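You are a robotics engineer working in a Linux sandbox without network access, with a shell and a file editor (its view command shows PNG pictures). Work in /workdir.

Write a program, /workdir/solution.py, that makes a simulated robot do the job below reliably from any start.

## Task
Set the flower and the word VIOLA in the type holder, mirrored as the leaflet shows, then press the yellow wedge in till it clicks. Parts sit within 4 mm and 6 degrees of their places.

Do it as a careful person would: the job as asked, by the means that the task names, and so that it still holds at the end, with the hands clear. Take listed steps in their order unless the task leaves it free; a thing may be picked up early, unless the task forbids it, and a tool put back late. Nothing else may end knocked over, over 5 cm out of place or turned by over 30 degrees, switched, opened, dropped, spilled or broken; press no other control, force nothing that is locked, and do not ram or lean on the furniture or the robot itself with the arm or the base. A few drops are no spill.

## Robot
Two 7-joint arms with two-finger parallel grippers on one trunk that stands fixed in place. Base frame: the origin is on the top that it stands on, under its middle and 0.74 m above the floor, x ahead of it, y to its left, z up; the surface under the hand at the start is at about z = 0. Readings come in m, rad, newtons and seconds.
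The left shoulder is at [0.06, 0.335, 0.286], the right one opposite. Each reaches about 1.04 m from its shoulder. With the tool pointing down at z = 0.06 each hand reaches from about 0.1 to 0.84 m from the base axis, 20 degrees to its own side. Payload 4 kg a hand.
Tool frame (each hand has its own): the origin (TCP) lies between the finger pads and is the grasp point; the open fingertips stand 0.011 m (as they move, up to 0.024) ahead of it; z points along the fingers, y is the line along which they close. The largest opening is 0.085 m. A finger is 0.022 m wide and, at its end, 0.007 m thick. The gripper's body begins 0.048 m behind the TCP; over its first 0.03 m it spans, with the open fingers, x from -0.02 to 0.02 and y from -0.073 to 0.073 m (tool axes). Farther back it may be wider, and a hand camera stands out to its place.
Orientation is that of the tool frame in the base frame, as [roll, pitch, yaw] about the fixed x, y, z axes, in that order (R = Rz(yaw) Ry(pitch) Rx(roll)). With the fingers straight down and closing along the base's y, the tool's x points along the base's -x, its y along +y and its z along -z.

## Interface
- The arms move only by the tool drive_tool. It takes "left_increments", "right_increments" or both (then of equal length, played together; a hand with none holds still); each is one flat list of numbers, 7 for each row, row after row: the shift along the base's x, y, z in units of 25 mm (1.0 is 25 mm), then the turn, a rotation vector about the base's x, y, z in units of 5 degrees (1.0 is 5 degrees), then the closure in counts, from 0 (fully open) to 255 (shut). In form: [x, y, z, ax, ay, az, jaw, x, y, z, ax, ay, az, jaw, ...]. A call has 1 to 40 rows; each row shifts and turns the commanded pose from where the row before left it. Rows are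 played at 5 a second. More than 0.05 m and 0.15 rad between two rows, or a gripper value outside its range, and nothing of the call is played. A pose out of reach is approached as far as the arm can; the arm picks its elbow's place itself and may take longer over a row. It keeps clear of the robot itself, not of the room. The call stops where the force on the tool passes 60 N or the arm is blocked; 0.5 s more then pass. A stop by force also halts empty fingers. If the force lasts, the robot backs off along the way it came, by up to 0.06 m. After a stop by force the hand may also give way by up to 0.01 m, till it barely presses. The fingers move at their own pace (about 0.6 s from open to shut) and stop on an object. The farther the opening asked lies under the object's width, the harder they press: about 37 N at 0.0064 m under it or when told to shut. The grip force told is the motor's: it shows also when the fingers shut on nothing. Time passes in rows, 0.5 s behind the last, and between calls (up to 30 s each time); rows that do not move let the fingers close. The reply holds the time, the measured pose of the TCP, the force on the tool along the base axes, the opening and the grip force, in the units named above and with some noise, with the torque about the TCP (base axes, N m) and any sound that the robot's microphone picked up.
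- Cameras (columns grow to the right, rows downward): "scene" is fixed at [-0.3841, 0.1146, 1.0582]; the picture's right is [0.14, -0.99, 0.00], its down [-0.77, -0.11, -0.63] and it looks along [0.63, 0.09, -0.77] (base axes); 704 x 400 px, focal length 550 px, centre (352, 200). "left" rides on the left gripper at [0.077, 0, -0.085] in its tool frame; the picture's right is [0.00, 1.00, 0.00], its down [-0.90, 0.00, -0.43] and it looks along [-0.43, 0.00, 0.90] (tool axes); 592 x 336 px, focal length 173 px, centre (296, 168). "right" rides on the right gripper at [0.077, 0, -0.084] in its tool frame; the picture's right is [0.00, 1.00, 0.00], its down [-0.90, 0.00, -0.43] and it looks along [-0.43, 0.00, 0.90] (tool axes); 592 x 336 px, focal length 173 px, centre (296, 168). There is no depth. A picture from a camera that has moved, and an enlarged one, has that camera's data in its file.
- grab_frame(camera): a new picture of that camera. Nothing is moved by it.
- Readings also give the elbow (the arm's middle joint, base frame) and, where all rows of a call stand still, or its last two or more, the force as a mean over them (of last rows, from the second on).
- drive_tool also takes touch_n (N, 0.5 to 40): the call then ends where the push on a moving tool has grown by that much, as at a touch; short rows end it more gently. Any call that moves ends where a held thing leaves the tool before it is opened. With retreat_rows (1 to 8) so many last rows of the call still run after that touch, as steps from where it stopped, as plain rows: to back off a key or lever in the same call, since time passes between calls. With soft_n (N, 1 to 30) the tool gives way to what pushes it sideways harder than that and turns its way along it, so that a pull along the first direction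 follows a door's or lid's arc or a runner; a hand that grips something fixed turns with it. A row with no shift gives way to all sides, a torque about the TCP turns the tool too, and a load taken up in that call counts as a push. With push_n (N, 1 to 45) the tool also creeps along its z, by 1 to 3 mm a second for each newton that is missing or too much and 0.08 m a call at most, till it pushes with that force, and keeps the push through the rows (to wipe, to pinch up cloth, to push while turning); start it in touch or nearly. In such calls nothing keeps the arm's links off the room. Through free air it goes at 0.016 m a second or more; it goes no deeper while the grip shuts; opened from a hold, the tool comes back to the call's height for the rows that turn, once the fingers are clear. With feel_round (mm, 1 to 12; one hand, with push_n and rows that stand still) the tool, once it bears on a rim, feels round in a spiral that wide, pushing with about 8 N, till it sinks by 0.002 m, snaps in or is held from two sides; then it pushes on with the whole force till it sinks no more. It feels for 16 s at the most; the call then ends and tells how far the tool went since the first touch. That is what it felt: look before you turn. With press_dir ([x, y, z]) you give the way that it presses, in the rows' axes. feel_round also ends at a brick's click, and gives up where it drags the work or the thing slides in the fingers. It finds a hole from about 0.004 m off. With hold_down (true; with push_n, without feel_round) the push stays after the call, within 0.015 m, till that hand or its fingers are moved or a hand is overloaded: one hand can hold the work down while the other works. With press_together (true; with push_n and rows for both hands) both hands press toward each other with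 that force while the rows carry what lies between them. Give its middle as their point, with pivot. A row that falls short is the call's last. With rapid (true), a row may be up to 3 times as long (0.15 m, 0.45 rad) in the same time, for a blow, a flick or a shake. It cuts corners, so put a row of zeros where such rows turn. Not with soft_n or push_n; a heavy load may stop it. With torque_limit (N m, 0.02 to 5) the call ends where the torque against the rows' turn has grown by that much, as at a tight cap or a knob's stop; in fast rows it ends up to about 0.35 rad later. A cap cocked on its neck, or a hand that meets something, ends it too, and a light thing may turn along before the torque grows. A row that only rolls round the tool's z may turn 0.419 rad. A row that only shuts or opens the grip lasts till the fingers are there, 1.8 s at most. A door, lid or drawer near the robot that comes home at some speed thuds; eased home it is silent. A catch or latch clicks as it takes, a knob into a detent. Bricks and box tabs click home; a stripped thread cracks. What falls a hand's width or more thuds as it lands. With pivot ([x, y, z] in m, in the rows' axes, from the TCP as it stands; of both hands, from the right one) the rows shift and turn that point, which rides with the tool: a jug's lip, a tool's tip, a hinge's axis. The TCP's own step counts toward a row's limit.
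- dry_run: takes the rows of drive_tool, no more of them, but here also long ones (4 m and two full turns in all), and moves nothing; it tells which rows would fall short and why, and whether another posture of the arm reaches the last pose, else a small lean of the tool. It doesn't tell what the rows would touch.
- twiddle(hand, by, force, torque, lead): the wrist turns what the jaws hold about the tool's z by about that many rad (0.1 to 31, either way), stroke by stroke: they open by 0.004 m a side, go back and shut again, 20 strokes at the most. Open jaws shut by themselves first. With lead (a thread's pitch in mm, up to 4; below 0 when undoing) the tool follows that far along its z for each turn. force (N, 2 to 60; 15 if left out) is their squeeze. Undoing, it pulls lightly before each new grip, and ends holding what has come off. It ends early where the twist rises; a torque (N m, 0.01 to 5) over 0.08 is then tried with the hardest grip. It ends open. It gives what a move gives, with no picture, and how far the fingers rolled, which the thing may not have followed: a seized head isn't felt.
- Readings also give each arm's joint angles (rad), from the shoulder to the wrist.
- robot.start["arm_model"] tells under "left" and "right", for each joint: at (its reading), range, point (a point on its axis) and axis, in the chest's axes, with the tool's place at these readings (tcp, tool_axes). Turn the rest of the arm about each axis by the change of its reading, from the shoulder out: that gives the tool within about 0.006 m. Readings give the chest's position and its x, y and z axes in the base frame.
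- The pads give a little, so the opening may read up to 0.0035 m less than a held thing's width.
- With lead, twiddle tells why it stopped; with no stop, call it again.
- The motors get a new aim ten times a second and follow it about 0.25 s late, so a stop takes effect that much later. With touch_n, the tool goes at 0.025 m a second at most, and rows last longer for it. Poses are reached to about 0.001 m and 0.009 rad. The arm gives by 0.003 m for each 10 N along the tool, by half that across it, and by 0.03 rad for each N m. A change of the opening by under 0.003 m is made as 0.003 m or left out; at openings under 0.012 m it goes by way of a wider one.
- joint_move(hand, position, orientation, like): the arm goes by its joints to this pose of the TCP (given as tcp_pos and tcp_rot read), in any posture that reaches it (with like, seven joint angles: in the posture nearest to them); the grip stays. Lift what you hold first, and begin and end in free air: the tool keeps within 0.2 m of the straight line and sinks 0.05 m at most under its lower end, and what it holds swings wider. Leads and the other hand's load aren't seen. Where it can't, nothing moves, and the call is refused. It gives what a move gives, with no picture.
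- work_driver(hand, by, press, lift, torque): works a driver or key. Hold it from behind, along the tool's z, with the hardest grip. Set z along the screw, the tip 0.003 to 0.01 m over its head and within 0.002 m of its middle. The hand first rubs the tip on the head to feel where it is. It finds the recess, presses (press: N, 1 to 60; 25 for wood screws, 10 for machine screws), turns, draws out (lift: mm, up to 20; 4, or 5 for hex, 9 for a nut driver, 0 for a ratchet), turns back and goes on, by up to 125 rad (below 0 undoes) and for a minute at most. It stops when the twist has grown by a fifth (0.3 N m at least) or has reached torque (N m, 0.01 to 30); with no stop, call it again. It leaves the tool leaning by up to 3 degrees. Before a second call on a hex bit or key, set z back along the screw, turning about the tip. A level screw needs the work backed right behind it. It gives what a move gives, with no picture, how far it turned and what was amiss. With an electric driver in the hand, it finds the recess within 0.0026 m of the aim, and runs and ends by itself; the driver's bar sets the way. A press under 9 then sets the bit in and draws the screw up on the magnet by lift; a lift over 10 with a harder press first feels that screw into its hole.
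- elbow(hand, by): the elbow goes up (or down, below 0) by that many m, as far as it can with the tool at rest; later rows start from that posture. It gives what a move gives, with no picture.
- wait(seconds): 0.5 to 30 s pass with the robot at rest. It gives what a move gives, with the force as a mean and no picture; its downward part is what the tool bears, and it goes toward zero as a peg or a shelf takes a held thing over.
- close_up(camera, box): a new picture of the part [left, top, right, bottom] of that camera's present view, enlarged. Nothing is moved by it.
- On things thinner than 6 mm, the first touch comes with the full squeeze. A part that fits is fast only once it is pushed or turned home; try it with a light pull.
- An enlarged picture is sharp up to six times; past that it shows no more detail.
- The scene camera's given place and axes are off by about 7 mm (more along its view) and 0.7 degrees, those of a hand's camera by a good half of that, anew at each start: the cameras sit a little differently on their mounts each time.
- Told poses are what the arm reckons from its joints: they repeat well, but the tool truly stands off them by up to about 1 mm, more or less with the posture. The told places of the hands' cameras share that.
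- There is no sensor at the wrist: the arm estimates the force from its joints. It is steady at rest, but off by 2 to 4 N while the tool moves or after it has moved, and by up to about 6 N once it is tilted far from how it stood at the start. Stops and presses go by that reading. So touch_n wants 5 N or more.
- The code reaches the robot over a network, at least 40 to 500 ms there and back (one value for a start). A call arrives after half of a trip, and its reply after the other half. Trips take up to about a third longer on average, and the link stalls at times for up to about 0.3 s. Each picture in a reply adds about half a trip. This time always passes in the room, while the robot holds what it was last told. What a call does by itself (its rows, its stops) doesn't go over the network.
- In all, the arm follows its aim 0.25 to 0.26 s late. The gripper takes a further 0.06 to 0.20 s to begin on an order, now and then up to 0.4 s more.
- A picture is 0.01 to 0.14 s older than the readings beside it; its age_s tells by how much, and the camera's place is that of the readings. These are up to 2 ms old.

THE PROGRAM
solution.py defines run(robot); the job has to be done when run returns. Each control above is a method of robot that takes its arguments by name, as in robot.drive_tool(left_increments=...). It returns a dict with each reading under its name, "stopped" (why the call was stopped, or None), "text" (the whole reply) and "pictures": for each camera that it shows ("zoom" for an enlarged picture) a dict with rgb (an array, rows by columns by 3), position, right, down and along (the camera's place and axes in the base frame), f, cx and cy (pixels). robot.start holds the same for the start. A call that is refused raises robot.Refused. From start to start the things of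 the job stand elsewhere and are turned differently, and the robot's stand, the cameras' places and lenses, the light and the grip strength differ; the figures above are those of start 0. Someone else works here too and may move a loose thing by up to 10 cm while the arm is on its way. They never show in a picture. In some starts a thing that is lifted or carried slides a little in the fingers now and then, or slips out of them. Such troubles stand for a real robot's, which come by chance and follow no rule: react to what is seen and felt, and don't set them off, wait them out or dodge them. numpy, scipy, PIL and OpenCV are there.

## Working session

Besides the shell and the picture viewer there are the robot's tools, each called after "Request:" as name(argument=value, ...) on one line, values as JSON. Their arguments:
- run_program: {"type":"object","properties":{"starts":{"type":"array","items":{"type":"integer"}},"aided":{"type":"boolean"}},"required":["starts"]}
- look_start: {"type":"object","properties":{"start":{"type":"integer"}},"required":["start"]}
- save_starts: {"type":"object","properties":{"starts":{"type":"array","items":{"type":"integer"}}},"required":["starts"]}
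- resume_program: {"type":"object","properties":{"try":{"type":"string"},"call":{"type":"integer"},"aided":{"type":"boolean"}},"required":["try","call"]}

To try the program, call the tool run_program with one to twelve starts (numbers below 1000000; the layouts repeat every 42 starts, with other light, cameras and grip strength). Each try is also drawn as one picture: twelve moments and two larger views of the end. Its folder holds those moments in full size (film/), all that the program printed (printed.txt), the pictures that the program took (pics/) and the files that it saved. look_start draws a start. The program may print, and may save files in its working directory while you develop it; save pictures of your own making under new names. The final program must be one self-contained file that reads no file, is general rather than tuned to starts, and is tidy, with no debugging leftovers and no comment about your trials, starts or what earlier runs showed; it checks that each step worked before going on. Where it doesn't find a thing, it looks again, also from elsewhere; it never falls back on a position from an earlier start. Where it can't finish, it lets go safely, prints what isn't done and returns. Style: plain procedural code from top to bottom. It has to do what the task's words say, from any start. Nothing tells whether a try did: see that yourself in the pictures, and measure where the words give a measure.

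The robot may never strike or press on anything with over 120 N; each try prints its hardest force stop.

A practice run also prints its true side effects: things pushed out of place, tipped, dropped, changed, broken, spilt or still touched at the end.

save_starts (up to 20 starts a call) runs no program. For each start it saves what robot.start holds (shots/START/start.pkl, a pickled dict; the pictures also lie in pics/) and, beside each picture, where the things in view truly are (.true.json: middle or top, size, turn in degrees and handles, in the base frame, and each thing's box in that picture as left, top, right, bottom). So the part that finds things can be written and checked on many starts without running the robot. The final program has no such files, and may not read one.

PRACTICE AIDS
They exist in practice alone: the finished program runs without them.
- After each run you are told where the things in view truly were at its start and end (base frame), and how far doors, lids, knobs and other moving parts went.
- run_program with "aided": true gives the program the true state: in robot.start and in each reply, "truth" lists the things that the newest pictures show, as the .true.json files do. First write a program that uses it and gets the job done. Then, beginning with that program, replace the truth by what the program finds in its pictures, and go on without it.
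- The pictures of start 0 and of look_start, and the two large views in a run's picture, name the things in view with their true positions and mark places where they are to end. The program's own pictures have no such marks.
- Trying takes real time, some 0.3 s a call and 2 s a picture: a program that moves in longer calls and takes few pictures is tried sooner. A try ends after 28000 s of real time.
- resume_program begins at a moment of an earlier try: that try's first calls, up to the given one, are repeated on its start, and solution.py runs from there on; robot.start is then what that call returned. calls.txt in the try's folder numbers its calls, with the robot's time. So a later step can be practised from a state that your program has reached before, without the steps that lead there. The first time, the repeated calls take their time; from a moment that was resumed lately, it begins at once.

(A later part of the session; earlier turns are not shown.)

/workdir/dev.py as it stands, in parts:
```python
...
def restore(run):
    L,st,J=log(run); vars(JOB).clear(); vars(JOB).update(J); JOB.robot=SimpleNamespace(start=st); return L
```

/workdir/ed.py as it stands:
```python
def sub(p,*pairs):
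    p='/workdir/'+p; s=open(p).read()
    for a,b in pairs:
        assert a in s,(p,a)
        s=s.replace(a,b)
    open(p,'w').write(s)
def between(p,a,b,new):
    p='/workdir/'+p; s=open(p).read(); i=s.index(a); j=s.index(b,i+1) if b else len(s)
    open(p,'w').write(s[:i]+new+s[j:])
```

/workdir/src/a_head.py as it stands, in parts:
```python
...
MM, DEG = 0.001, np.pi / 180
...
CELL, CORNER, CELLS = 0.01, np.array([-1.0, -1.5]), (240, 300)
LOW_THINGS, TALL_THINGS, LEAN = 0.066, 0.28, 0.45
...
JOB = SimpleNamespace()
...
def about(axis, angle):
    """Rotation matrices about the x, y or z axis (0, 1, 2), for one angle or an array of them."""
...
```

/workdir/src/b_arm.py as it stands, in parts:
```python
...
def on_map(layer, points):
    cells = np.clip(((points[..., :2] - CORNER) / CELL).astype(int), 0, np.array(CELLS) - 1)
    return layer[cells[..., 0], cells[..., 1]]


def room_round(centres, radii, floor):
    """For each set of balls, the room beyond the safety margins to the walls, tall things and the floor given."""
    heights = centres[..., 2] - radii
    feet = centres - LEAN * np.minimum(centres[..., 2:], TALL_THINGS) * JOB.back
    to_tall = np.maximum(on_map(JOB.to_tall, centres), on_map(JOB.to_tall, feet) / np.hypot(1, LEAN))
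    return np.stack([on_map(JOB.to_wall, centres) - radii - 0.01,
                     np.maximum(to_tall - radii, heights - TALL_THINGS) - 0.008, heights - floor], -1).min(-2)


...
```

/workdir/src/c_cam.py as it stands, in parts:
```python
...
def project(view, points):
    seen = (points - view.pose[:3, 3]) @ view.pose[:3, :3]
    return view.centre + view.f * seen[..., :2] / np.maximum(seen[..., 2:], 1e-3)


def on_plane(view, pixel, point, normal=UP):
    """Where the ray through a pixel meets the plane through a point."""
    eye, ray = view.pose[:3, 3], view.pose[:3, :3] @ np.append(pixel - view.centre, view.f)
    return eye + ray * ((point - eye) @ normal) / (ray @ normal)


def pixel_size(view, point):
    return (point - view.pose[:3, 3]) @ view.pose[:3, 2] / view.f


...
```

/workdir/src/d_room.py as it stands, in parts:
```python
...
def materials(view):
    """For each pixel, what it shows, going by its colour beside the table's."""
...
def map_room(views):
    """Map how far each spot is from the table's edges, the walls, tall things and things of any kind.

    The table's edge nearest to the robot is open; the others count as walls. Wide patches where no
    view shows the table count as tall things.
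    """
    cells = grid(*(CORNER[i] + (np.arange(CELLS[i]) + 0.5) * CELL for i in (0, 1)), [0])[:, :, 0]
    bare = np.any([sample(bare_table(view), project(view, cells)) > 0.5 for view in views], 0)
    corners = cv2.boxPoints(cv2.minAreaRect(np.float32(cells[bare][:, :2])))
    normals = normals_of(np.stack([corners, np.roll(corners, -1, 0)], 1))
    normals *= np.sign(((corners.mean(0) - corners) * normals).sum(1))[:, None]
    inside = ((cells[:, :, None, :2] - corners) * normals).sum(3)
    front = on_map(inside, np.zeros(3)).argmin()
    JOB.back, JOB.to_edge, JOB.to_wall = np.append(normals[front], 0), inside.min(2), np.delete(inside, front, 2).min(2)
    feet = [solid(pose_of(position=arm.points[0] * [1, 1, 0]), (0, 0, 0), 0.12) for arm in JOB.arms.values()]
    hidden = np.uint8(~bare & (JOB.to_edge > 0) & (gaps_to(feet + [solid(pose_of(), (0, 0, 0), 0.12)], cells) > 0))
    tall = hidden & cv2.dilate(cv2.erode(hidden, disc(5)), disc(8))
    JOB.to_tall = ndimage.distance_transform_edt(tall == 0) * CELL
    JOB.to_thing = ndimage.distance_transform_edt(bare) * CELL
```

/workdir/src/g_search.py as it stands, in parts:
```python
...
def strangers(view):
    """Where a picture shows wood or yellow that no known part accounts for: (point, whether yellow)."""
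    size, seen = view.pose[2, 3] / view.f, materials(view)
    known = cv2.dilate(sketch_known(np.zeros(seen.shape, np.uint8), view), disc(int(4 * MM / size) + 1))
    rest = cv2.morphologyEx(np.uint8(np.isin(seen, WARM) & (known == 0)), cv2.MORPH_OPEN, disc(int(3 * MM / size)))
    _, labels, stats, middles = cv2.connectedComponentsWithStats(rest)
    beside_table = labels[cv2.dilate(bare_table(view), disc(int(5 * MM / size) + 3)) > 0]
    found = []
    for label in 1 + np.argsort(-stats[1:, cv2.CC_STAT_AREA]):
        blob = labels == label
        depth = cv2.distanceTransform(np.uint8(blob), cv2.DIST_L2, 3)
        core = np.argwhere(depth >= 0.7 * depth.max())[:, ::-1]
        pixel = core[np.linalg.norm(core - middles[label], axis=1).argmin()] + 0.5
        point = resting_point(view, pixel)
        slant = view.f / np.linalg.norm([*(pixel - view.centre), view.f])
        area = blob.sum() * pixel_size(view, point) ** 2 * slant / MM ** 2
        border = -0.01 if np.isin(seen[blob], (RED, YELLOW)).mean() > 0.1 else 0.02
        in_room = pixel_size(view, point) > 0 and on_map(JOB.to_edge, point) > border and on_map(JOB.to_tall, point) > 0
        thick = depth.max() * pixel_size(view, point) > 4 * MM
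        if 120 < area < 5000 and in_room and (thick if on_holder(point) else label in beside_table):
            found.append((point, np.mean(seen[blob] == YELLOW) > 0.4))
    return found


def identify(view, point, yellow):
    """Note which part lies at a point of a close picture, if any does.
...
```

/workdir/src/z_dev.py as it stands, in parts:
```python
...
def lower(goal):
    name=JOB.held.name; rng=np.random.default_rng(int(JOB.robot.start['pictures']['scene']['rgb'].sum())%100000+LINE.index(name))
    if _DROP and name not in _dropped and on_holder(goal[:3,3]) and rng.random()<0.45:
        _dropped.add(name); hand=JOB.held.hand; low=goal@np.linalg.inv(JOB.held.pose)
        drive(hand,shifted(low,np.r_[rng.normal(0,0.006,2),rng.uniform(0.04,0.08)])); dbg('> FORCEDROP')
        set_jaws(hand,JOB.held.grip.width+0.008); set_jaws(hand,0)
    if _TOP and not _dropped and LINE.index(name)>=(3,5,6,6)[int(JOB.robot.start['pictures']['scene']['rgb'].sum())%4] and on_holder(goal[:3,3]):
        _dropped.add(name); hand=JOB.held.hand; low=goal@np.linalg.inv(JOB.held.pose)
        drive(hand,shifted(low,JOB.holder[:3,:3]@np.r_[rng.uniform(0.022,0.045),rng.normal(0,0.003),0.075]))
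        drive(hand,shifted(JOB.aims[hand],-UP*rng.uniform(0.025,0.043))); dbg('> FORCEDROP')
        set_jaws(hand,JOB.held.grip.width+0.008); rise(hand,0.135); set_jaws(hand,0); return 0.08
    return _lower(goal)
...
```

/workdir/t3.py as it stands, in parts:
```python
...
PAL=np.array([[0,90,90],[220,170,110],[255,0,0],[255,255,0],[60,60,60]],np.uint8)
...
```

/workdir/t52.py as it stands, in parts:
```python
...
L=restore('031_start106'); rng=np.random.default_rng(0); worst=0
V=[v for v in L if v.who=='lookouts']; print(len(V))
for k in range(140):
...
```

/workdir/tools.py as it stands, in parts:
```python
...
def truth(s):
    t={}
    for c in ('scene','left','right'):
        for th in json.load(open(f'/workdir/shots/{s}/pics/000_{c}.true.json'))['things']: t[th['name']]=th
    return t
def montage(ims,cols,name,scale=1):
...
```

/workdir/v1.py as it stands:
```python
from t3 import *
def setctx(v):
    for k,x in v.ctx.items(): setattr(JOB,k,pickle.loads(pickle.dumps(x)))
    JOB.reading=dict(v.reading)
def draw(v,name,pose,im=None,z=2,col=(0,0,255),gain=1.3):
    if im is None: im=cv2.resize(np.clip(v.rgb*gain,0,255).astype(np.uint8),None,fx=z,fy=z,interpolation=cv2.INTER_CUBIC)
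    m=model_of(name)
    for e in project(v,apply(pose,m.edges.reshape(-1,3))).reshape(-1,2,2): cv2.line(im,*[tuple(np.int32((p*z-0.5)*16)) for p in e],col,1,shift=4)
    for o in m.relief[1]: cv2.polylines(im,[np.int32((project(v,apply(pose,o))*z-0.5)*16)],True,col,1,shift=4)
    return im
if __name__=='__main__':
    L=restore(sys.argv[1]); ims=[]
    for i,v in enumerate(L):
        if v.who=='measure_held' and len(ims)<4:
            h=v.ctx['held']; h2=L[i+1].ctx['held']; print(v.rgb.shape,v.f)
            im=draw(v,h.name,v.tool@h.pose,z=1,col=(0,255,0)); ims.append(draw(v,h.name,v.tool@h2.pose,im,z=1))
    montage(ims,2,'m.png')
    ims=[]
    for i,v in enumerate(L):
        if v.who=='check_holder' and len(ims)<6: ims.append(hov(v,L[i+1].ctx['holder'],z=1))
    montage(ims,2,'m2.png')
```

Request:
run_program(starts=[120,121,122,123,124,125,126,127], aided=true)

```text
start 120: the program ran to its end; ended at 519 s after 319 calls; force stops 0; side effects: none; picture: runs/040_start120/film.png
truly, at the start (base frame, m): type holder middle [0.346, -0.053, 0.014], turned -165.0 degrees; flower block middle [0.207, 0.083, 0.013], turned 23.0 degrees; letter v block middle [0.097, 0.117, 0.013], turned 174.0 degrees; letter i block middle [0.251, 0.079, 0.013], turned -3.0 degrees; letter o block middle [0.181, -0.077, 0.013], turned 82.0 degrees; letter l block middle [0.357, -0.171, 0.013], turned -70.0 degrees; letter a block middle [0.163, -0.149, 0.013], turned -92.0 degrees; yellow wedge middle [0.398, 0.146, 0.008], turned -176.0 degrees; leaflet middle [0.629, -0.005, 0.133], turned -89.0 degrees; letter t block middle [0.228, 0.19, 0.013], turned -86.0 degrees; letter f block middle [0.228, -0.23, 0.013], turned -96.0 degrees
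truly, at the end (base frame, m): type holder middle [0.346, -0.053, 0.014], turned -165.0 degrees; flower block middle [0.291, -0.068, 0.029], turned -165.0 degrees; letter v block middle [0.312, -0.062, 0.029], turned -165.0 degrees; letter i block middle [0.328, -0.058, 0.029], turned -165.0 degrees; letter o block middle [0.345, -0.053, 0.029], turned 15.0 degrees; letter l block middle [0.364, -0.048, 0.029], turned -165.0 degrees; letter a block middle [0.383, -0.043, 0.029], turned -165.0 degrees; yellow wedge middle [0.403, -0.038, 0.031], turned 15.0 degrees
The I slipped out of the fingers and is sought again.
The wedge slipped out of the fingers and is sought again.
The line is set and the wedge has clicked.

start 121: the program ran to its end; ended at 490 s after 313 calls; force stops 0; side effects: none; picture: runs/040_start121/film.png
truly, at the start (base frame, m): type holder middle [0.183, -0.04, 0.014], turned -155.0 degrees; flower block middle [0.338, -0.074, 0.013], turned 120.0 degrees; letter v block middle [0.149, 0.1, 0.013], turned -83.0 degrees; letter i block middle [0.234, -0.139, 0.013], turned -95.0 degrees; letter o block middle [0.261, 0.145, 0.013], turned -41.0 degrees; letter l block middle [0.21, -0.268, 0.013], turned -86.0 degrees; letter a block middle [0.292, -0.227, 0.013], turned 62.0 degrees; yellow wedge middle [0.319, 0.11, 0.008], turned 165.0 degrees; leaflet middle [0.584, 0.016, 0.133], turned -96.0 degrees; letter f block middle [0.228, -0.23, 0.013], turned -96.0 degrees; letter t block middle [0.228, 0.19, 0.013], turned -86.0 degrees
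truly, at the end (base frame, m): type holder middle [0.183, -0.04, 0.014], turned -155.0 degrees; flower block middle [0.132, -0.063, 0.029], turned -155.0 degrees; letter v block middle [0.151, -0.054, 0.029], turned -155.0 degrees; letter i block middle [0.167, -0.048, 0.029], turned -155.0 degrees; letter o block middle [0.183, -0.04, 0.029], turned 25.0 degrees; letter l block middle [0.201, -0.031, 0.029], turned -155.0 degrees; letter a block middle [0.218, -0.024, 0.029], turned -156.0 degrees; yellow wedge middle [0.237, -0.015, 0.031], turned -157.0 degrees
The I slipped out of the fingers and is sought again.
The wedge slipped out of the fingers and is sought again.
The line is set and the wedge has clicked.

start 122: the program ran to its end; ended at 507 s after 341 calls; force stops 0; side effects: none; picture: runs/040_start122/film.png
truly, at the start (base frame, m): type holder middle [0.244, 0.022, 0.014], turned -88.0 degrees; flower block middle [0.28, 0.197, 0.013], turned -44.0 degrees; letter v block middle [0.068, 0.14, 0.013], turned 106.0 degrees; letter i block middle [0.4, 0.015, 0.013], turned 127.0 degrees; letter o block middle [0.378, 0.13, 0.013], turned 175.0 degrees; letter l block middle [0.182, -0.128, 0.013], turned -160.0 degrees; letter a block middle [0.286, -0.146, 0.013], turned 116.0 degrees; yellow wedge middle [0.124, 0.005, 0.008], turned 15.0 degrees; leaflet middle [0.561, -0.008, 0.133], turned -82.0 degrees; letter t block middle [0.228, 0.19, 0.013], turned -86.0 degrees; letter f block middle [0.228, -0.23, 0.013], turned -96.0 degrees
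truly, at the end (base frame, m): type holder middle [0.244, 0.022, 0.014], turned -88.0 degrees; flower block middle [0.247, -0.034, 0.029], turned -88.0 degrees; letter v block middle [0.246, -0.013, 0.029], turned -88.0 degrees; letter i block middle [0.245, 0.004, 0.029], turned 92.0 degrees; letter o block middle [0.244, 0.022, 0.029], turned 92.0 degrees; letter l block middle [0.244, 0.042, 0.029], turned -88.0 degrees; letter a block middle [0.243, 0.061, 0.029], turned -88.0 degrees; yellow wedge middle [0.242, 0.081, 0.031], turned -88.0 degrees
The flower slipped out of the fingers and is sought again.
The wedge slipped out of the fingers and is sought again.
The line is set and the wedge has clicked.

start 123: the program ran to its end; ended at 564 s after 317 calls; force stops 0; side effects: none; picture: runs/040_start123/film.png
truly, at the start (base frame, m): type holder middle [0.209, 0.082, 0.014], turned -59.0 degrees; flower block middle [0.353, 0.145, 0.013], turned 153.0 degrees; letter v block middle [0.375, 0.207, 0.013], turned -45.0 degrees; letter i block middle [0.052, 0.211, 0.013], turned -112.0 degrees; letter o block middle [0.282, 0.234, 0.013], turned 176.0 degrees; letter l block middle [0.258, -0.215, 0.013], turned -174.0 degrees; letter a block middle [0.394, 0.007, 0.013], turned 127.0 degrees; yellow wedge middle [0.375, 0.082, 0.008], turned -40.0 degrees; letter f block middle [0.228, -0.13, 0.013], turned -96.0 degrees; leaflet middle [0.603, 0.205, 0.133], turned -84.0 degrees; letter t block middle [0.228, 0.29, 0.013], turned -86.0 degrees
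truly, at the end (base frame, m): type holder middle [0.209, 0.082, 0.014], turned -59.0 degrees; flower block middle [0.237, 0.033, 0.029], turned -59.0 degrees; letter v block middle [0.227, 0.052, 0.029], turned -59.0 degrees; letter i block middle [0.218, 0.066, 0.029], turned 121.0 degrees; letter o block middle [0.209, 0.081, 0.029], turned 121.0 degrees; letter l block middle [0.199, 0.098, 0.029], turned -59.0 degrees; letter a block middle [0.189, 0.115, 0.029], turned -59.0 degrees; yellow wedge middle [0.178, 0.133, 0.031], turned -59.0 degrees
The flower slipped out of the fingers and is sought again.
The wedge slipped out of the fingers and is sought again.
The line is set and the wedge has clicked.

start 124: the program ran to its end; ended at 345 s after 214 calls; force stops 0; side effects: none; picture: runs/040_start124/film.png
truly, at the start (base frame, m): type holder middle [0.238, -0.12, 0.014], turned -90.0 degrees; flower block middle [0.368, -0.135, 0.013], turned 30.0 degrees; letter v block middle [0.334, -0.068, 0.013], turned -100.0 degrees; letter i block middle [0.407, -0.379, 0.013], turned 119.0 degrees; letter o block middle [0.299, 0.152, 0.013], turned -66.0 degrees; letter l block middle [0.408, 0.021, 0.013], turned -17.0 degrees; letter a block middle [0.167, -0.142, 0.013], turned -111.0 degrees; yellow wedge middle [0.333, -0.206, 0.008], turned -136.0 degrees; leaflet middle [0.56, -0.122, 0.133], turned -86.0 degrees; letter t block middle [0.228, 0.09, 0.013], turned -86.0 degrees; letter f block middle [0.228, -0.33, 0.013], turned -96.0 degrees
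truly, at the end (base frame, m): type holder middle [0.238, -0.12, 0.014], turned -90.0 degrees; flower block middle [0.238, -0.176, 0.029], turned -90.0 degrees; letter v block middle [0.238, -0.155, 0.029], turned -90.0 degrees; letter i block middle [0.238, -0.138, 0.029], turned -90.0 degrees; letter o block middle [0.238, -0.121, 0.029], turned -90.0 degrees; letter l block middle [0.238, -0.1, 0.029], turned -90.0 degrees; letter a block middle [0.456, 0.028, 0.013], turned 18.0 degrees; yellow wedge middle [0.333, -0.206, 0.008], turned -136.0 degrees
The A slipped out of the fingers and is sought again.
Not done, because the A is not to be seen. Still to set: A, wedge.

start 125: the program ran to its end; ended at 578 s after 296 calls; force stops 0; side effects: none; picture: runs/040_start125/film.png
truly, at the start (base frame, m): type holder middle [0.419, -0.028, 0.014], turned 177.0 degrees; flower block middle [0.183, -0.105, 0.013], turned -76.0 degrees; letter v block middle [0.311, 0.217, 0.013], turned 141.0 degrees; letter i block middle [0.263, -0.125, 0.013], turned -56.0 degrees; letter o block middle [0.189, -0.164, 0.013], turned 97.0 degrees; letter l block middle [0.19, 0.005, 0.013], turned 54.0 degrees; letter a block middle [0.269, -0.025, 0.013], turned 118.0 degrees; yellow wedge middle [0.297, 0.086, 0.008], turned -158.0 degrees; leaflet middle [0.651, -0.02, 0.133], turned -91.0 degrees; letter t block middle [0.228, 0.19, 0.013], turned -86.0 degrees; letter f block middle [0.228, -0.23, 0.013], turned -96.0 degrees
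truly, at the end (base frame, m): type holder middle [0.418, -0.028, 0.014], turned 177.0 degrees; flower block middle [0.362, -0.025, 0.029], turned 177.0 degrees; letter v block middle [0.384, -0.026, 0.029], turned 177.0 degrees; letter i block middle [0.4, -0.027, 0.029], turned -3.0 degrees; letter o block middle [0.418, -0.029, 0.029], turned 177.0 degrees; letter l block middle [0.438, -0.029, 0.029], turned 176.0 degrees; letter a block middle [0.457, -0.031, 0.029], turned 177.0 degrees; yellow wedge middle [0.478, -0.032, 0.031], turned 177.0 degrees
The V slipped out of the fingers and is sought again.
The wedge slipped out of the fingers and is sought again.
The line is set and the wedge has clicked.

start 126: the program ran to its end; ended at 450 s after 282 calls; force stops 0; side effects: none; picture: runs/040_start126/film.png
truly, at the start (base frame, m): type holder middle [0.308, 0.234, 0.014], turned -132.0 degrees; flower block middle [0.416, 0.234, 0.013], turned 175.0 degrees; letter v block middle [0.363, 0.163, 0.013], turned 55.0 degrees; letter i block middle [0.286, 0.096, 0.013], turned -150.0 degrees; letter o block middle [0.461, 0.166, 0.013], turned 60.0 degrees; letter l block middle [0.185, 0.266, 0.013], turned 13.0 degrees; letter a block middle [0.21, 0.057, 0.013], turned -108.0 degrees; yellow wedge middle [0.374, 0.421, 0.008], turned -67.0 degrees; leaflet middle [0.567, 0.051, 0.133], turned -140.0 degrees; letter t block middle [0.437, 0.398, 0.013], turned -131.0 degrees; letter f block middle [0.14, 0.1, 0.013], turned -141.0 degrees
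truly, at the end (base frame, m): type holder middle [0.308, 0.234, 0.014], turned -132.0 degrees; flower block middle [0.27, 0.192, 0.029], turned -132.0 degrees; letter v block middle [0.285, 0.208, 0.029], turned -132.0 degrees; letter i block middle [0.296, 0.22, 0.029], turned -132.0 degrees; letter o block middle [0.308, 0.234, 0.029], turned -132.0 degrees; letter l block middle [0.321, 0.248, 0.029], turned -132.0 degrees; letter a block middle [0.334, 0.263, 0.029], turned -132.0 degrees; yellow wedge middle [0.348, 0.278, 0.031], turned -132.0 degrees
The O slipped out of the fingers and is sought again.
The wedge slipped out of the fingers and is sought again.
The line is set and the wedge has clicked.

start 127: the program ran to its end; ended at 213 s after 143 calls; force stops 0; side effects: none; picture: runs/040_start127/film.png
truly, at the start (base frame, m): type holder middle [0.293, 0.128, 0.014], turned 37.0 degrees; flower block middle [0.359, 0.335, 0.013], turned 13.0 degrees; letter v block middle [0.2, 0.324, 0.013], turned 129.0 degrees; letter i block middle [0.317, 0.368, 0.013], turned -40.0 degrees; letter o block middle [0.383, 0.252, 0.013], turned 35.0 degrees; letter l block middle [0.239, 0.232, 0.013], turned -123.0 degrees; letter a block middle [0.083, 0.142, 0.013], turned -68.0 degrees; yellow wedge middle [0.23, 0.403, 0.008], turned -9.0 degrees; letter t block middle [0.437, 0.398, 0.013], turned -131.0 degrees; leaflet middle [0.604, 0.063, 0.133], turned -129.0 degrees; letter f block middle [0.14, 0.1, 0.013], turned -141.0 degrees
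truly, at the end (base frame, m): type holder middle [0.293, 0.128, 0.014], turned 37.0 degrees; flower block middle [0.338, 0.161, 0.029], turned 36.0 degrees; letter v block middle [0.321, 0.148, 0.029], turned 36.0 degrees; letter i block middle [0.525, 0.104, 0.013], turned 142.0 degrees; letter o block middle [0.383, 0.252, 0.013], turned 35.0 degrees; letter l block middle [0.239, 0.232, 0.013], turned -123.0 degrees; letter a block middle [0.083, 0.142, 0.013], turned -68.0 degrees; yellow wedge middle [0.23, 0.403, 0.008], turned -9.0 degrees
The I slipped out of the fingers and is sought again.
Not done, because the I is not to be seen. Still to set: I, O, L, A, wedge.
```

```bash
cd /workdir; python sm.py 040 | sed -E 's/>inspect( ok\([^)]*\)){7}/>inspect7/; s/>inspect( ok\([^)]*\))*/>insp/g' | grep -E 'FORCE' | cut -c1-230; cat > t57.py <<'P'
from v1 import *
ims=[]
for run,t0,p in (('040_start124',0,(0.456,0.028,0.013)),('040_start127',0,(0.525,0.104,0.013))):
    L=restore(run); p=np.array(p); t0=float([l.split()[0] for l in open(f'runs/{run}/out.txt') if 'FORCEDROP' in l][-1]); n=0
    for v in L:
        if v.t>t0 and v.who in('search','lookouts','scan'):
            setctx(v); c=project(v,p).astype(int)
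            if not(0<c[0]<592 and 0<c[1]<336) or n>4: continue
            S=[(q*1000).round() for q,_ in strangers(v) if np.linalg.norm(q-p)<0.06]; print(run,v.name,v.who,S,on_map(JOB.to_tall,on_plane(v,project(v,p),p)))
            h=int(0.06/pixel_size(v,p)); n+=1
            cut=lambda im:cv2.resize(cv2.copyMakeBorder(im,*[h]*4,0)[c[1]:c[1]+2*h,c[0]:c[0]+2*h],(200,200),interpolation=cv2.INTER_NEAREST)
            ims.append(np.vstack([cut(v.rgb),cut(PAL[materials(v)])]))
montage(ims,5,'m.png')
P
python t57.py
```

```text
  108:I[r 0] >FORCEDROP 138:[lx 30 BLIND45] >put_aside h3.6 >review >insp 183:[l -40>50] h0.7 226:[r 0] h-1.2 ok(-0.0) Ol0:0.3/0.0 Lr0:0.6/0.0
  374:w[l 0>0] >FORCEDROP 395:[l 40>40] h1.0 426:[r -40>50] h1.1 471:[r 0] slid(-0.0,-4.5,0) h1.1 ok(0.0) >press_wedge {['heard: snap']} >insp7 >let_go END t519.2 cpu54
  110:I[l 0] >FORCEDROP 138:[l -40>50] REFUSED h1.7 174:[l 0] h-0.1 ok(-0.32)
  308:w[l -40>50] >FORCEDROP 344:[lx 0 BLIND45] >put_aside h-7.2 >review >insp 375:[lx 0>0] h-0.3 403:[r -40>50] h2.1 449:[r 0] h1.0 ok(0.0) >press_wedge {['heard: snap']} >insp7 >let_go END t490.4 cpu59
  26:f[r 0] >FORCEDROP 73:[rx 0 BLIND45] notake 102:[r 30] notake 124:[rx 0 BLIND45] notake 151:[r 30] slid(1.5,-5.5,0) h-4.5 ok(0.0) Vr0:-0.5/-0.33 Il0:0.3/-0.0 Ol0:-0.6/-0.98 Ll0:0.4/-0.32 Al0:-1.4/-0.0
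  352:w[l -10>-10] REFUSED REFUSED REFUSED REFUSED REFUSED REFUSED notravel >FORCEDROP 383:[lx 15 BLIND45] >put_aside h-6.5 >review >insp 420:[r -40>50] h1.1 463:[r 0] h0.6 ok(0.0) >press_wedge {['heard: snap']} >insp7 >let_go END
  27:f[l 0] >FORCEDROP 72:[r 20] h-1.0 ok(0.0) Vl0:0.4/0.0 Ir-10:0.3/0.0 Or0:0.0/-0.66
  348:w[r -40>50] >FORCEDROP 378:[lx 0 BLIND45] >put_aside h-7.5 >review >insp 430:[r 0>0] h1.3 465:[l -40>50] h2.0 509:[r 0] h0.8 ok(0.0) >press_wedge {['heard: snap']} >insp7 >let_go END t563.9 cpu38
  202:A[l 0] >FORCEDROP NOFIT notravel NOFIT NOFIT >let_go END t345.1 cpu46
  83:V[r 0] notake 112:[r 0] notake 123:[r 0] >FORCEDROP 158:[r -40>50] h0.8 196:[l -40>50] h0.8 246:[l 0] h0.5 ok(-0.33) Il0:0.4/-0.0 Ol0:0.4/-0.0 Ll0:0.1/-0.33 Al0:-0.0/-0.97
  423:w[l -40>50] >FORCEDROP 463:[r 50>-40] h-0.4 521:[r 0] h0.2 ok(0.0) >press_wedge {['heard: snap']} >insp7 >let_go END t577.5 cpu43
  132:O[r 0] >FORCEDROP 160:[lx 15 BLIND45] >put_aside h-0.6 >review >insp 199:[l 0] h-0.6 ok(-0.0) Lr0:-0.1/-0.0 Ar0:-0.1/-0.0
  313:w[l -40>50] >FORCEDROP 355:[r -40>50] h2.9 398:[l 0] h0.3 ok(0.0) >press_wedge {['heard: snap']} >insp7 >let_go END t449.7 cpu31
  98:I[l 0] >FORCEDROP notravel NOFIT notravel NOFIT NOFIT >let_go END t213.1 cpu24
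040_start124 38l search [] 0.0
040_start124 39l lookouts [] 0.0
040_start124 44r lookouts [] 0.0
040_start124 55r lookouts [] 0.0
040_start124 67l lookouts [] 0.0
040_start127 27l search [] 0.0
040_start127 28l lookouts [] 0.0
040_start127 41l lookouts [] 0.0
040_start127 51l lookouts [] 0.0
040_start127 55r lookouts [] 0.0
```

View /workdir/m.png

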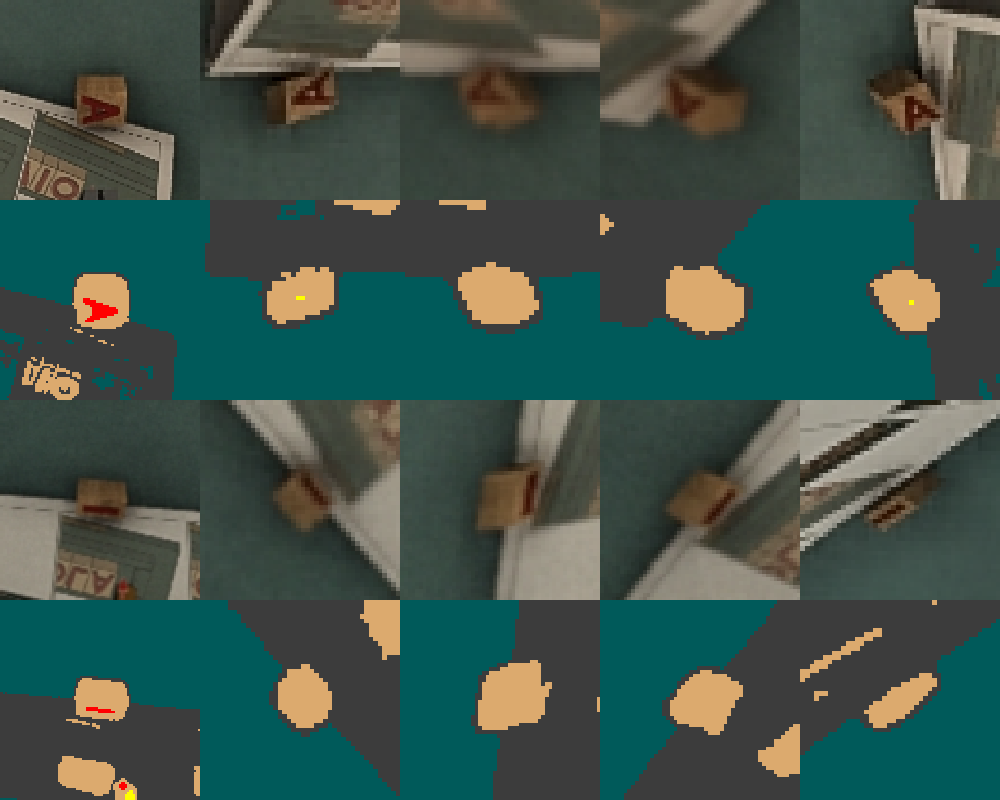

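```bash
cd /workdir; cat > t58.py <<'P'
from v1 import *
for run in [os.path.basename(d) for d in sorted(glob.glob('runs/040_*')+glob.glob('runs/033_*'))]:
    L=restore(run)
    lf=[x.truth['leaflet'] for x in L if 'leaflet' in x.truth and np.hypot(*x.truth['leaflet']['centre'][:2])<0.75][0]
    R=about(2,lf['yaw']*DEG); n=R[:,1]*np.sign(R[:,1]@np.array(lf['centre'])); c=np.array(lf['centre'])*[1,1,0]
    s=np.arange(-0.16,0,0.001); e=[s[(on_map(JOB.to_tall,c+R[:,0]*a+np.outer(s,n))<=0).argmax()] for a in np.linspace(-0.19,0.19,39)]
    t0=[float(l.split()[0]) for l in open(f'runs/{run}/out.txt') if 'FORCEDROP' in l]; P=[]
    for t in t0 if '040' in run else []:
        v=[x for x in L if x.t>t][:6]
        P+=sorted({(k[:8],round((np.array(q['centre'])-c)@n*1000),round(q['centre'][2]*1000)) for x in v for k,q in x.truth.items() if ('block' in k or 'wedge' in k) and (np.array(q['centre'])-c)@n>-0.135 and abs((np.array(q['centre'])-c)@R[:,0])<0.2})
    print(run,lf['size'][1],'edge',round(np.min(e)*1000),round(np.mean(e)*1000),round(np.max(e)*1000),P)
P
python t58.py
```

```text
033_start112 0.193 edge -101 -96 -90 []
033_start113 0.193 edge -97 -94 -90 []
033_start114 0.193 edge -98 -93 -88 []
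033_start115 0.193 edge -99 -94 -88 []
033_start116 0.193 edge -99 -93 -87 []
033_start117 0.193 edge -104 -96 -86 []
033_start118 0.193 edge -100 -95 -89 []
033_start119 0.193 edge -100 -94 -89 []
040_start120 0.193 edge -101 -97 -91 [('letter i', -101, 13), ('yellow w', -108, 8)]
040_start121 0.193 edge -100 -96 -91 [('letter i', -112, 6), ('yellow w', -112, 8)]
040_start122 0.193 edge -96 -90 -85 [('flower b', -94, 16), ('yellow w', -102, 8)]
040_start123 0.193 edge -99 -92 -86 [('flower b', -103, 13), ('yellow w', -104, 8)]
040_start124 0.193 edge -99 -94 -89 [('letter a', -93, 13)]
040_start125 0.193 edge -103 -100 -94 [('yellow w', -119, 8)]
040_start126 0.193 edge -100 -94 -88 [('letter o', -99, 13), ('yellow w', -114, 8)]
040_start127 0.193 edge -101 -93 -87 [('letter i', -87, 13)]
```

```bash
cd /workdir; python - <<'P'
from ed import *
sub('src/b_arm.py',
('''    """For each set of balls, the room beyond the safety margins to the walls, tall things and the floor given."""
    heights = centres[..., 2] - radii
''','''    """For each set of balls, the room beyond the safety margins to the walls, tall things and the floor given.

    The margin to tall things fades towards the table, so that a part at the leaflet's foot can be taken.
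    """
    heights = centres[..., 2] - radii
    margins = np.clip(heights / 10, 0, 0.008)
'''),
('heights - TALL_THINGS) - 0.008, heights','heights - TALL_THINGS) - margins, heights'))
sub('src/d_room.py',
('JOB.to_tall = ndimage.distance_transform_edt(tall == 0) * CELL','JOB.to_tall = (ndimage.distance_transform_edt(tall == 0) - ndimage.distance_transform_edt(tall)) * CELL'))
sub('src/g_search.py',
('''        in_room = pixel_size(view, point) > 0 and on_map(JOB.to_edge, point) > border and on_map(JOB.to_tall, point) > 0
        thick = depth.max() * pixel_size(view, point) > 4 * MM
        if 120 < area < 5000 and in_room and''','''        in_room = on_map(JOB.to_edge, point) > border and on_map(JOB.to_tall, point) > -0.025
        thick = depth.max() * pixel_size(view, point) > 4 * MM
        if pixel_size(view, point) > 0 and 120 < area < 5000 and in_room and'''))
P
grep -n 'pixel_size(view, point) > 0 and' src/g_search.py | awk '{print length}'
cat > t59.py <<'P'
from v1 import *
from multiprocessing import Pool
import warnings; warnings.simplefilter('ignore')
def one(run):
    L=restore(run); old=JOB.to_tall.copy(); JOB.to_tall=old-ndimage.distance_transform_edt(old<=0)*CELL*(old.min()>=0); out=[]
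    T={}
    for v in L:
        T.update(v.truth)
        if v.who in('survey','search','lookouts','scan','look_again') and v.ctx['holder'] is not None or v.who=='survey':
            setctx(v)
            if JOB.holder is None: JOB.holder=[x.ctx['holder'] for x in L if x.who=='scan'][0]; JOB.places={}; JOB.set=[]
            for p,y in strangers(v):
                if on_map(old,p)<=0:
                    d=min((np.linalg.norm(p[:2]-q['centre'][:2]),k) for k,q in T.items() if 'block' in k or 'wedge' in k)
                    if d[0]>0.02:
                        r=''
                        if v.f>300 or v.who=='look_again':
                            b=dict(JOB.places); JOB.earlier={}; identify(v,p,y); r=[n for n in JOB.places if JOB.places[n] is not b.get(n)]
                        out.append((run,v.name,v.who,(p*1000).round().tolist(),bool(y),r))
    return out
if __name__=='__main__':
    runs=[os.path.basename(d) for p in ('026','028','030','032','033','040') for d in sorted(glob.glob(f'runs/{p}_*'))]
    A=sum(Pool(2).map(one,runs),[]); print(len(runs),len(A))
    for a in A[:25]: print(a)
P
timeout 570 python t59.py
```

```text
135
53 48
('026_start87', '2l', 'survey', [509.0, -242.0, 13.0], False, '')
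('026_start87', '48l', 'lookouts', [509.0, -242.0, 13.0], False, '')
('026_start90', '30l', 'scan', [-304.0, -268.0, 13.0], True, [])
('026_start90', '36r', 'scan', [-316.0, -241.0, 13.0], True, [])
('026_start90', '37r', 'scan', [-325.0, -242.0, 13.0], True, [])
('028_start82', '50l', 'lookouts', [519.0, -339.0, 13.0], False, '')
('028_start83', '1l', 'survey', [610.0, -215.0, 13.0], False, '')
('030_start100', '41l', 'lookouts', [438.0, -304.0, 13.0], False, '')
('030_start100', '53l', 'lookouts', [439.0, -303.0, 13.0], False, '')
('030_start103', '1l', 'survey', [545.0, -324.0, 13.0], False, '')
('030_start103', '2l', 'survey', [543.0, -321.0, 13.0], False, '')
('030_start103', '28l', 'lookouts', [545.0, -330.0, 13.0], False, '')
('030_start103', '30l', 'lookouts', [545.0, -330.0, 13.0], False, '')
('030_start103', '54l', 'lookouts', [543.0, -322.0, 13.0], False, '')
('030_start104', '1l', 'survey', [428.0, -471.0, 13.0], False, '')
('030_start104', '30l', 'lookouts', [428.0, -479.0, 13.0], False, '')
('030_start104', '52l', 'lookouts', [428.0, -480.0, 13.0], False, '')
('032_start106', '5r', 'survey', [-304.0, -219.0, 13.0], False, '')
('032_start106', '16r', 'scan', [-307.0, -219.0, 13.0], True, [])
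('032_start106', '17r', 'scan', [-311.0, -219.0, 13.0], True, [])
('032_start109', '1l', 'survey', [540.0, -339.0, 13.0], False, '')
('032_start109', '42l', 'lookouts', [539.0, -347.0, 13.0], False, '')
('032_start109', '48l', 'lookouts', [538.0, -341.0, 13.0], False, '')
('032_start109', '50l', 'search', [538.0, -341.0, 13.0], False, '')
('032_start109', '64l', 'lookouts', [540.0, -354.0, 13.0], False, '')
```

```bash
cd /workdir && ls && cat build.sh && cat src/g_search.py
```

```text
a.txt
b.txt
build.sh
calib.py
calib2.py
chk.py
dev.py
ed.py
explib.py
fin.py
kin.py
kin0.py
lg.sh
m.png
m2.png
map1037.pkl
o1.txt
o2.txt
padfit.py
pics
plane.py
runs
shots
sm.py
solution.py
src
start0
t1.py
t10.py
t2.py
t20.py
t21.py
t22.py
t23.py
t24.py
t25.py
t26.py
t27.py
t28.py
t29.py
t3.py
t30.py
t31.py
t32.py
t33.py
t34.py
t35.py
t36.py
t4.py
t40.py
t41.py
t42.py
t43.py
t44.py
t5.py
t50.py
t51.py
t52.py
t53.py
t54.py
t55.py
t56.py
t57.py
t58.py
t59.py
t6.py
t7.py
t8.py
t9.py
tmp
tools.py
v1.py
v10.py
v11.py
v12.py
v2.py
v3.py
v4.py
v5.py
v6.py
v7.py
v8.py
v9.py
#!/bin/bash
cd /workdir && python - "$@" <<'P'
import glob,sys
s='\n\n\n'.join(open(f).read().strip('\n') for f in sorted(glob.glob('src/[a-w]_*.py')))+'\n'
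if sys.argv[1:]!=['final']: s+=open('src/z_dev.py').read()
else: s=''.join(l for l in s.splitlines(True) if 'JOB.share' not in l)
open('solution.py','w').write(s); compile(s,'s','exec'); print(len(s.splitlines()),'lines')
P
# ---------------------------------------------------------------- finding the parts

def resting_turns():
    """The ways to lie on the table: upright, on each of the four sides, upside down."""
    return [about(axis, angle * DEG) for axis, angle in ((0, 0), (1, -90), (0, 90), (0, 180), (1, 90), (0, -90))]


def resting_point(view, pixel):
    """Where the middle of a part seen at this pixel lies: on the table, in the channel, on its rim or on the line."""
    points = np.array([on_plane(view, pixel, height * MM * UP) for height in (13, 29, 40, 55)])
    below = holder_solids() + [part_solid(name, JOB.holder @ slot_of(name)) for name in JOB.set]
    return points[np.append(gaps_to(below, points[:3]) > 4 * MM, True).argmax()]


def on_holder(point):
    """Whether a part with its middle at this point lies too high to be on the table."""
    return point[2] > 20 * MM


def strangers(view):
    """Where a picture shows wood or yellow that no known part accounts for: (point, whether yellow)."""
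    size, seen = view.pose[2, 3] / view.f, materials(view)
    known = cv2.dilate(sketch_known(np.zeros(seen.shape, np.uint8), view), disc(int(4 * MM / size) + 1))
    rest = cv2.morphologyEx(np.uint8(np.isin(seen, WARM) & (known == 0)), cv2.MORPH_OPEN, disc(int(3 * MM / size)))
    _, labels, stats, middles = cv2.connectedComponentsWithStats(rest)
    beside_table = labels[cv2.dilate(bare_table(view), disc(int(5 * MM / size) + 3)) > 0]
    found = []
    for label in 1 + np.argsort(-stats[1:, cv2.CC_STAT_AREA]):
        blob = labels == label
        depth = cv2.distanceTransform(np.uint8(blob), cv2.DIST_L2, 3)
        core = np.argwhere(depth >= 0.7 * depth.max())[:, ::-1]
        pixel = core[np.linalg.norm(core - middles[label], axis=1).argmin()] + 0.5
        point = resting_point(view, pixel)
        slant = view.f / np.linalg.norm([*(pixel - view.centre), view.f])
        area = blob.sum() * pixel_size(view, point) ** 2 * slant / MM ** 2
        border = -0.01 if np.isin(seen[blob], (RED, YELLOW)).mean() > 0.1 else 0.02
        in_room = on_map(JOB.to_edge, point) > border and on_map(JOB.to_tall, point) > -0.025
        thick = depth.max() * pixel_size(view, point) > 4 * MM
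        if pixel_size(view, point) > 0 and 120 < area < 5000 and in_room and (thick if on_holder(point) else label in beside_table):
            found.append((point, np.mean(seen[blob] == YELLOW) > 0.4))
    return found


def identify(view, point, yellow):
    """Note which part lies at a point of a close picture, if any does.

    Only a block that has gone missing can lie on its side or face, so that is tried last and for those
    alone. What lies on the holder may be askew in any way; it is taken for the part that is to be set next.
    """
    blocks, turns = [name for name in WIDTHS if name not in JOB.set], resting_turns()
    if on_holder(point):
        name = LINE[len(JOB.set)]
        if yellow == (name == 'wedge'):
            JOB.places.setdefault(name, pose_of(JOB.holder[:3, :3], point))
        return
    upright = [(name, turns[0]) for name in blocks]
    fallen = [(name, turn) for name in blocks if name in LINE and name not in JOB.places for turn in turns[1:]]
    fits, share = [], 0
    for kinds in [[('wedge', turn) for turn in turns[:4]]] if yellow else [upright, fallen]:
        if kinds and share < 0.72:
            fits.append(recognise(view, point, kinds))
            _, name, pose = max(fits, key=lambda fit: fit[0])
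            share = agreement(view, name, pose) - (spill(view, pose) if yellow else 0)
    apart_from_others = gaps_to(obstacles(name), pose[None, :3, 3]) > 1 * MM
    near_enough = apart(JOB.holder, pose)[0] < apart(JOB.holder, JOB.places.get(name, pose))[0] + 0.15
    if share > (0.7 if yellow or turns_needed(pose) else 0.55) and apart_from_others and near_enough:
        JOB.places[name] = pose


def identify_round(view, middle, radius):
    """Note all unknown parts that a close picture shows round a point."""
    tried = []
    for _ in range(8):
        fresh = [(point, yellow) for point, yellow in strangers(view) if np.linalg.norm(point - middle) < radius
                 and all(np.linalg.norm(point - old) > 8 * MM for old in tried)]
        if not fresh:
            return
        tried.append(fresh[0][0])
        identify(view, *fresh[0])


def identify_on_line(view, name):
    """Note a part that has fallen on top of the blocks already set, if a close picture shows it there."""
    kinds = [(name, turn) for turn in resting_turns()]
    tops = [apply(JOB.holder @ slot_of(other), (HALF[other] + RELIEF) * UP)[0] for other in JOB.set]
    fits = [recognise(view, top + 12 * MM * UP, kinds, top[2]) for top in tops]
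    score, _, pose = max(fits, key=lambda fit: fit[0], default=(0, name, None))
    if score > 500 * MM ** 2 and agreement(view, name, pose) > 0.4:
        JOB.places[name] = pose


def scan(view, wanted=lambda point: True):
    """Look closely at each thing in a wide picture that is not yet accounted for."""
    for point, _ in strangers(view):
        if wanted(point) and apart(JOB.holder, pose_of(position=point))[0] < 0.7:
            identify_round(look_at(view.hand, point, 0.14), point, 0.04)


def lookouts():
    """Take the hands to one lookout after the other, and give a wide picture from each."""
    for posture, hand in product(LOOKOUTS, HANDS):
        if park(other_hand(hand)) and travel(hand, posture):
            yield look(hand)


def survey():
    """Calibrate the cameras, map the room, and find the holder and the parts."""
    for hand in HANDS:
        rise(hand, 0.36)
    views = []
    for hand in HANDS + HANDS:
        park(hand)
    for hand in HANDS:
        calibrated = calibrate(hand)
        views.append(look(hand))
        if not travel(hand, LOOKOUTS[0]) or not (calibrated or calibrate(hand)):
            raise Trouble(f'the {hand} camera cannot be calibrated')
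        views.append(look(hand))
        learn_tint(views[-1])
    map_room(views)
    views = views[1::2]
    if not any(find_holder(view) for view in views) and not any(find_holder(view) for view in lookouts()):
        raise Trouble('the type holder is not to be seen')
    for view in views:
        if apart(view.tool, tool_pose(view.hand))[0] < 0.01:
            scan(view, lambda point: view.hand == 'right' or point[1] > 0)


def search(name, hand):
    """Find a part whose place is not known: from where the hand is, then from the lookouts."""
    if name not in JOB.places and hand:
        scan(look(hand))
    views = lookouts()
    while name not in JOB.places:
        view = next(views, None)
        if view is None:
            raise Trouble(f'the {name} is not to be seen')
        find_holder(view)
        identify_on_line(look_at(view.hand, JOB.holder[:3, 3], 0.3), name)
        scan(view)
```

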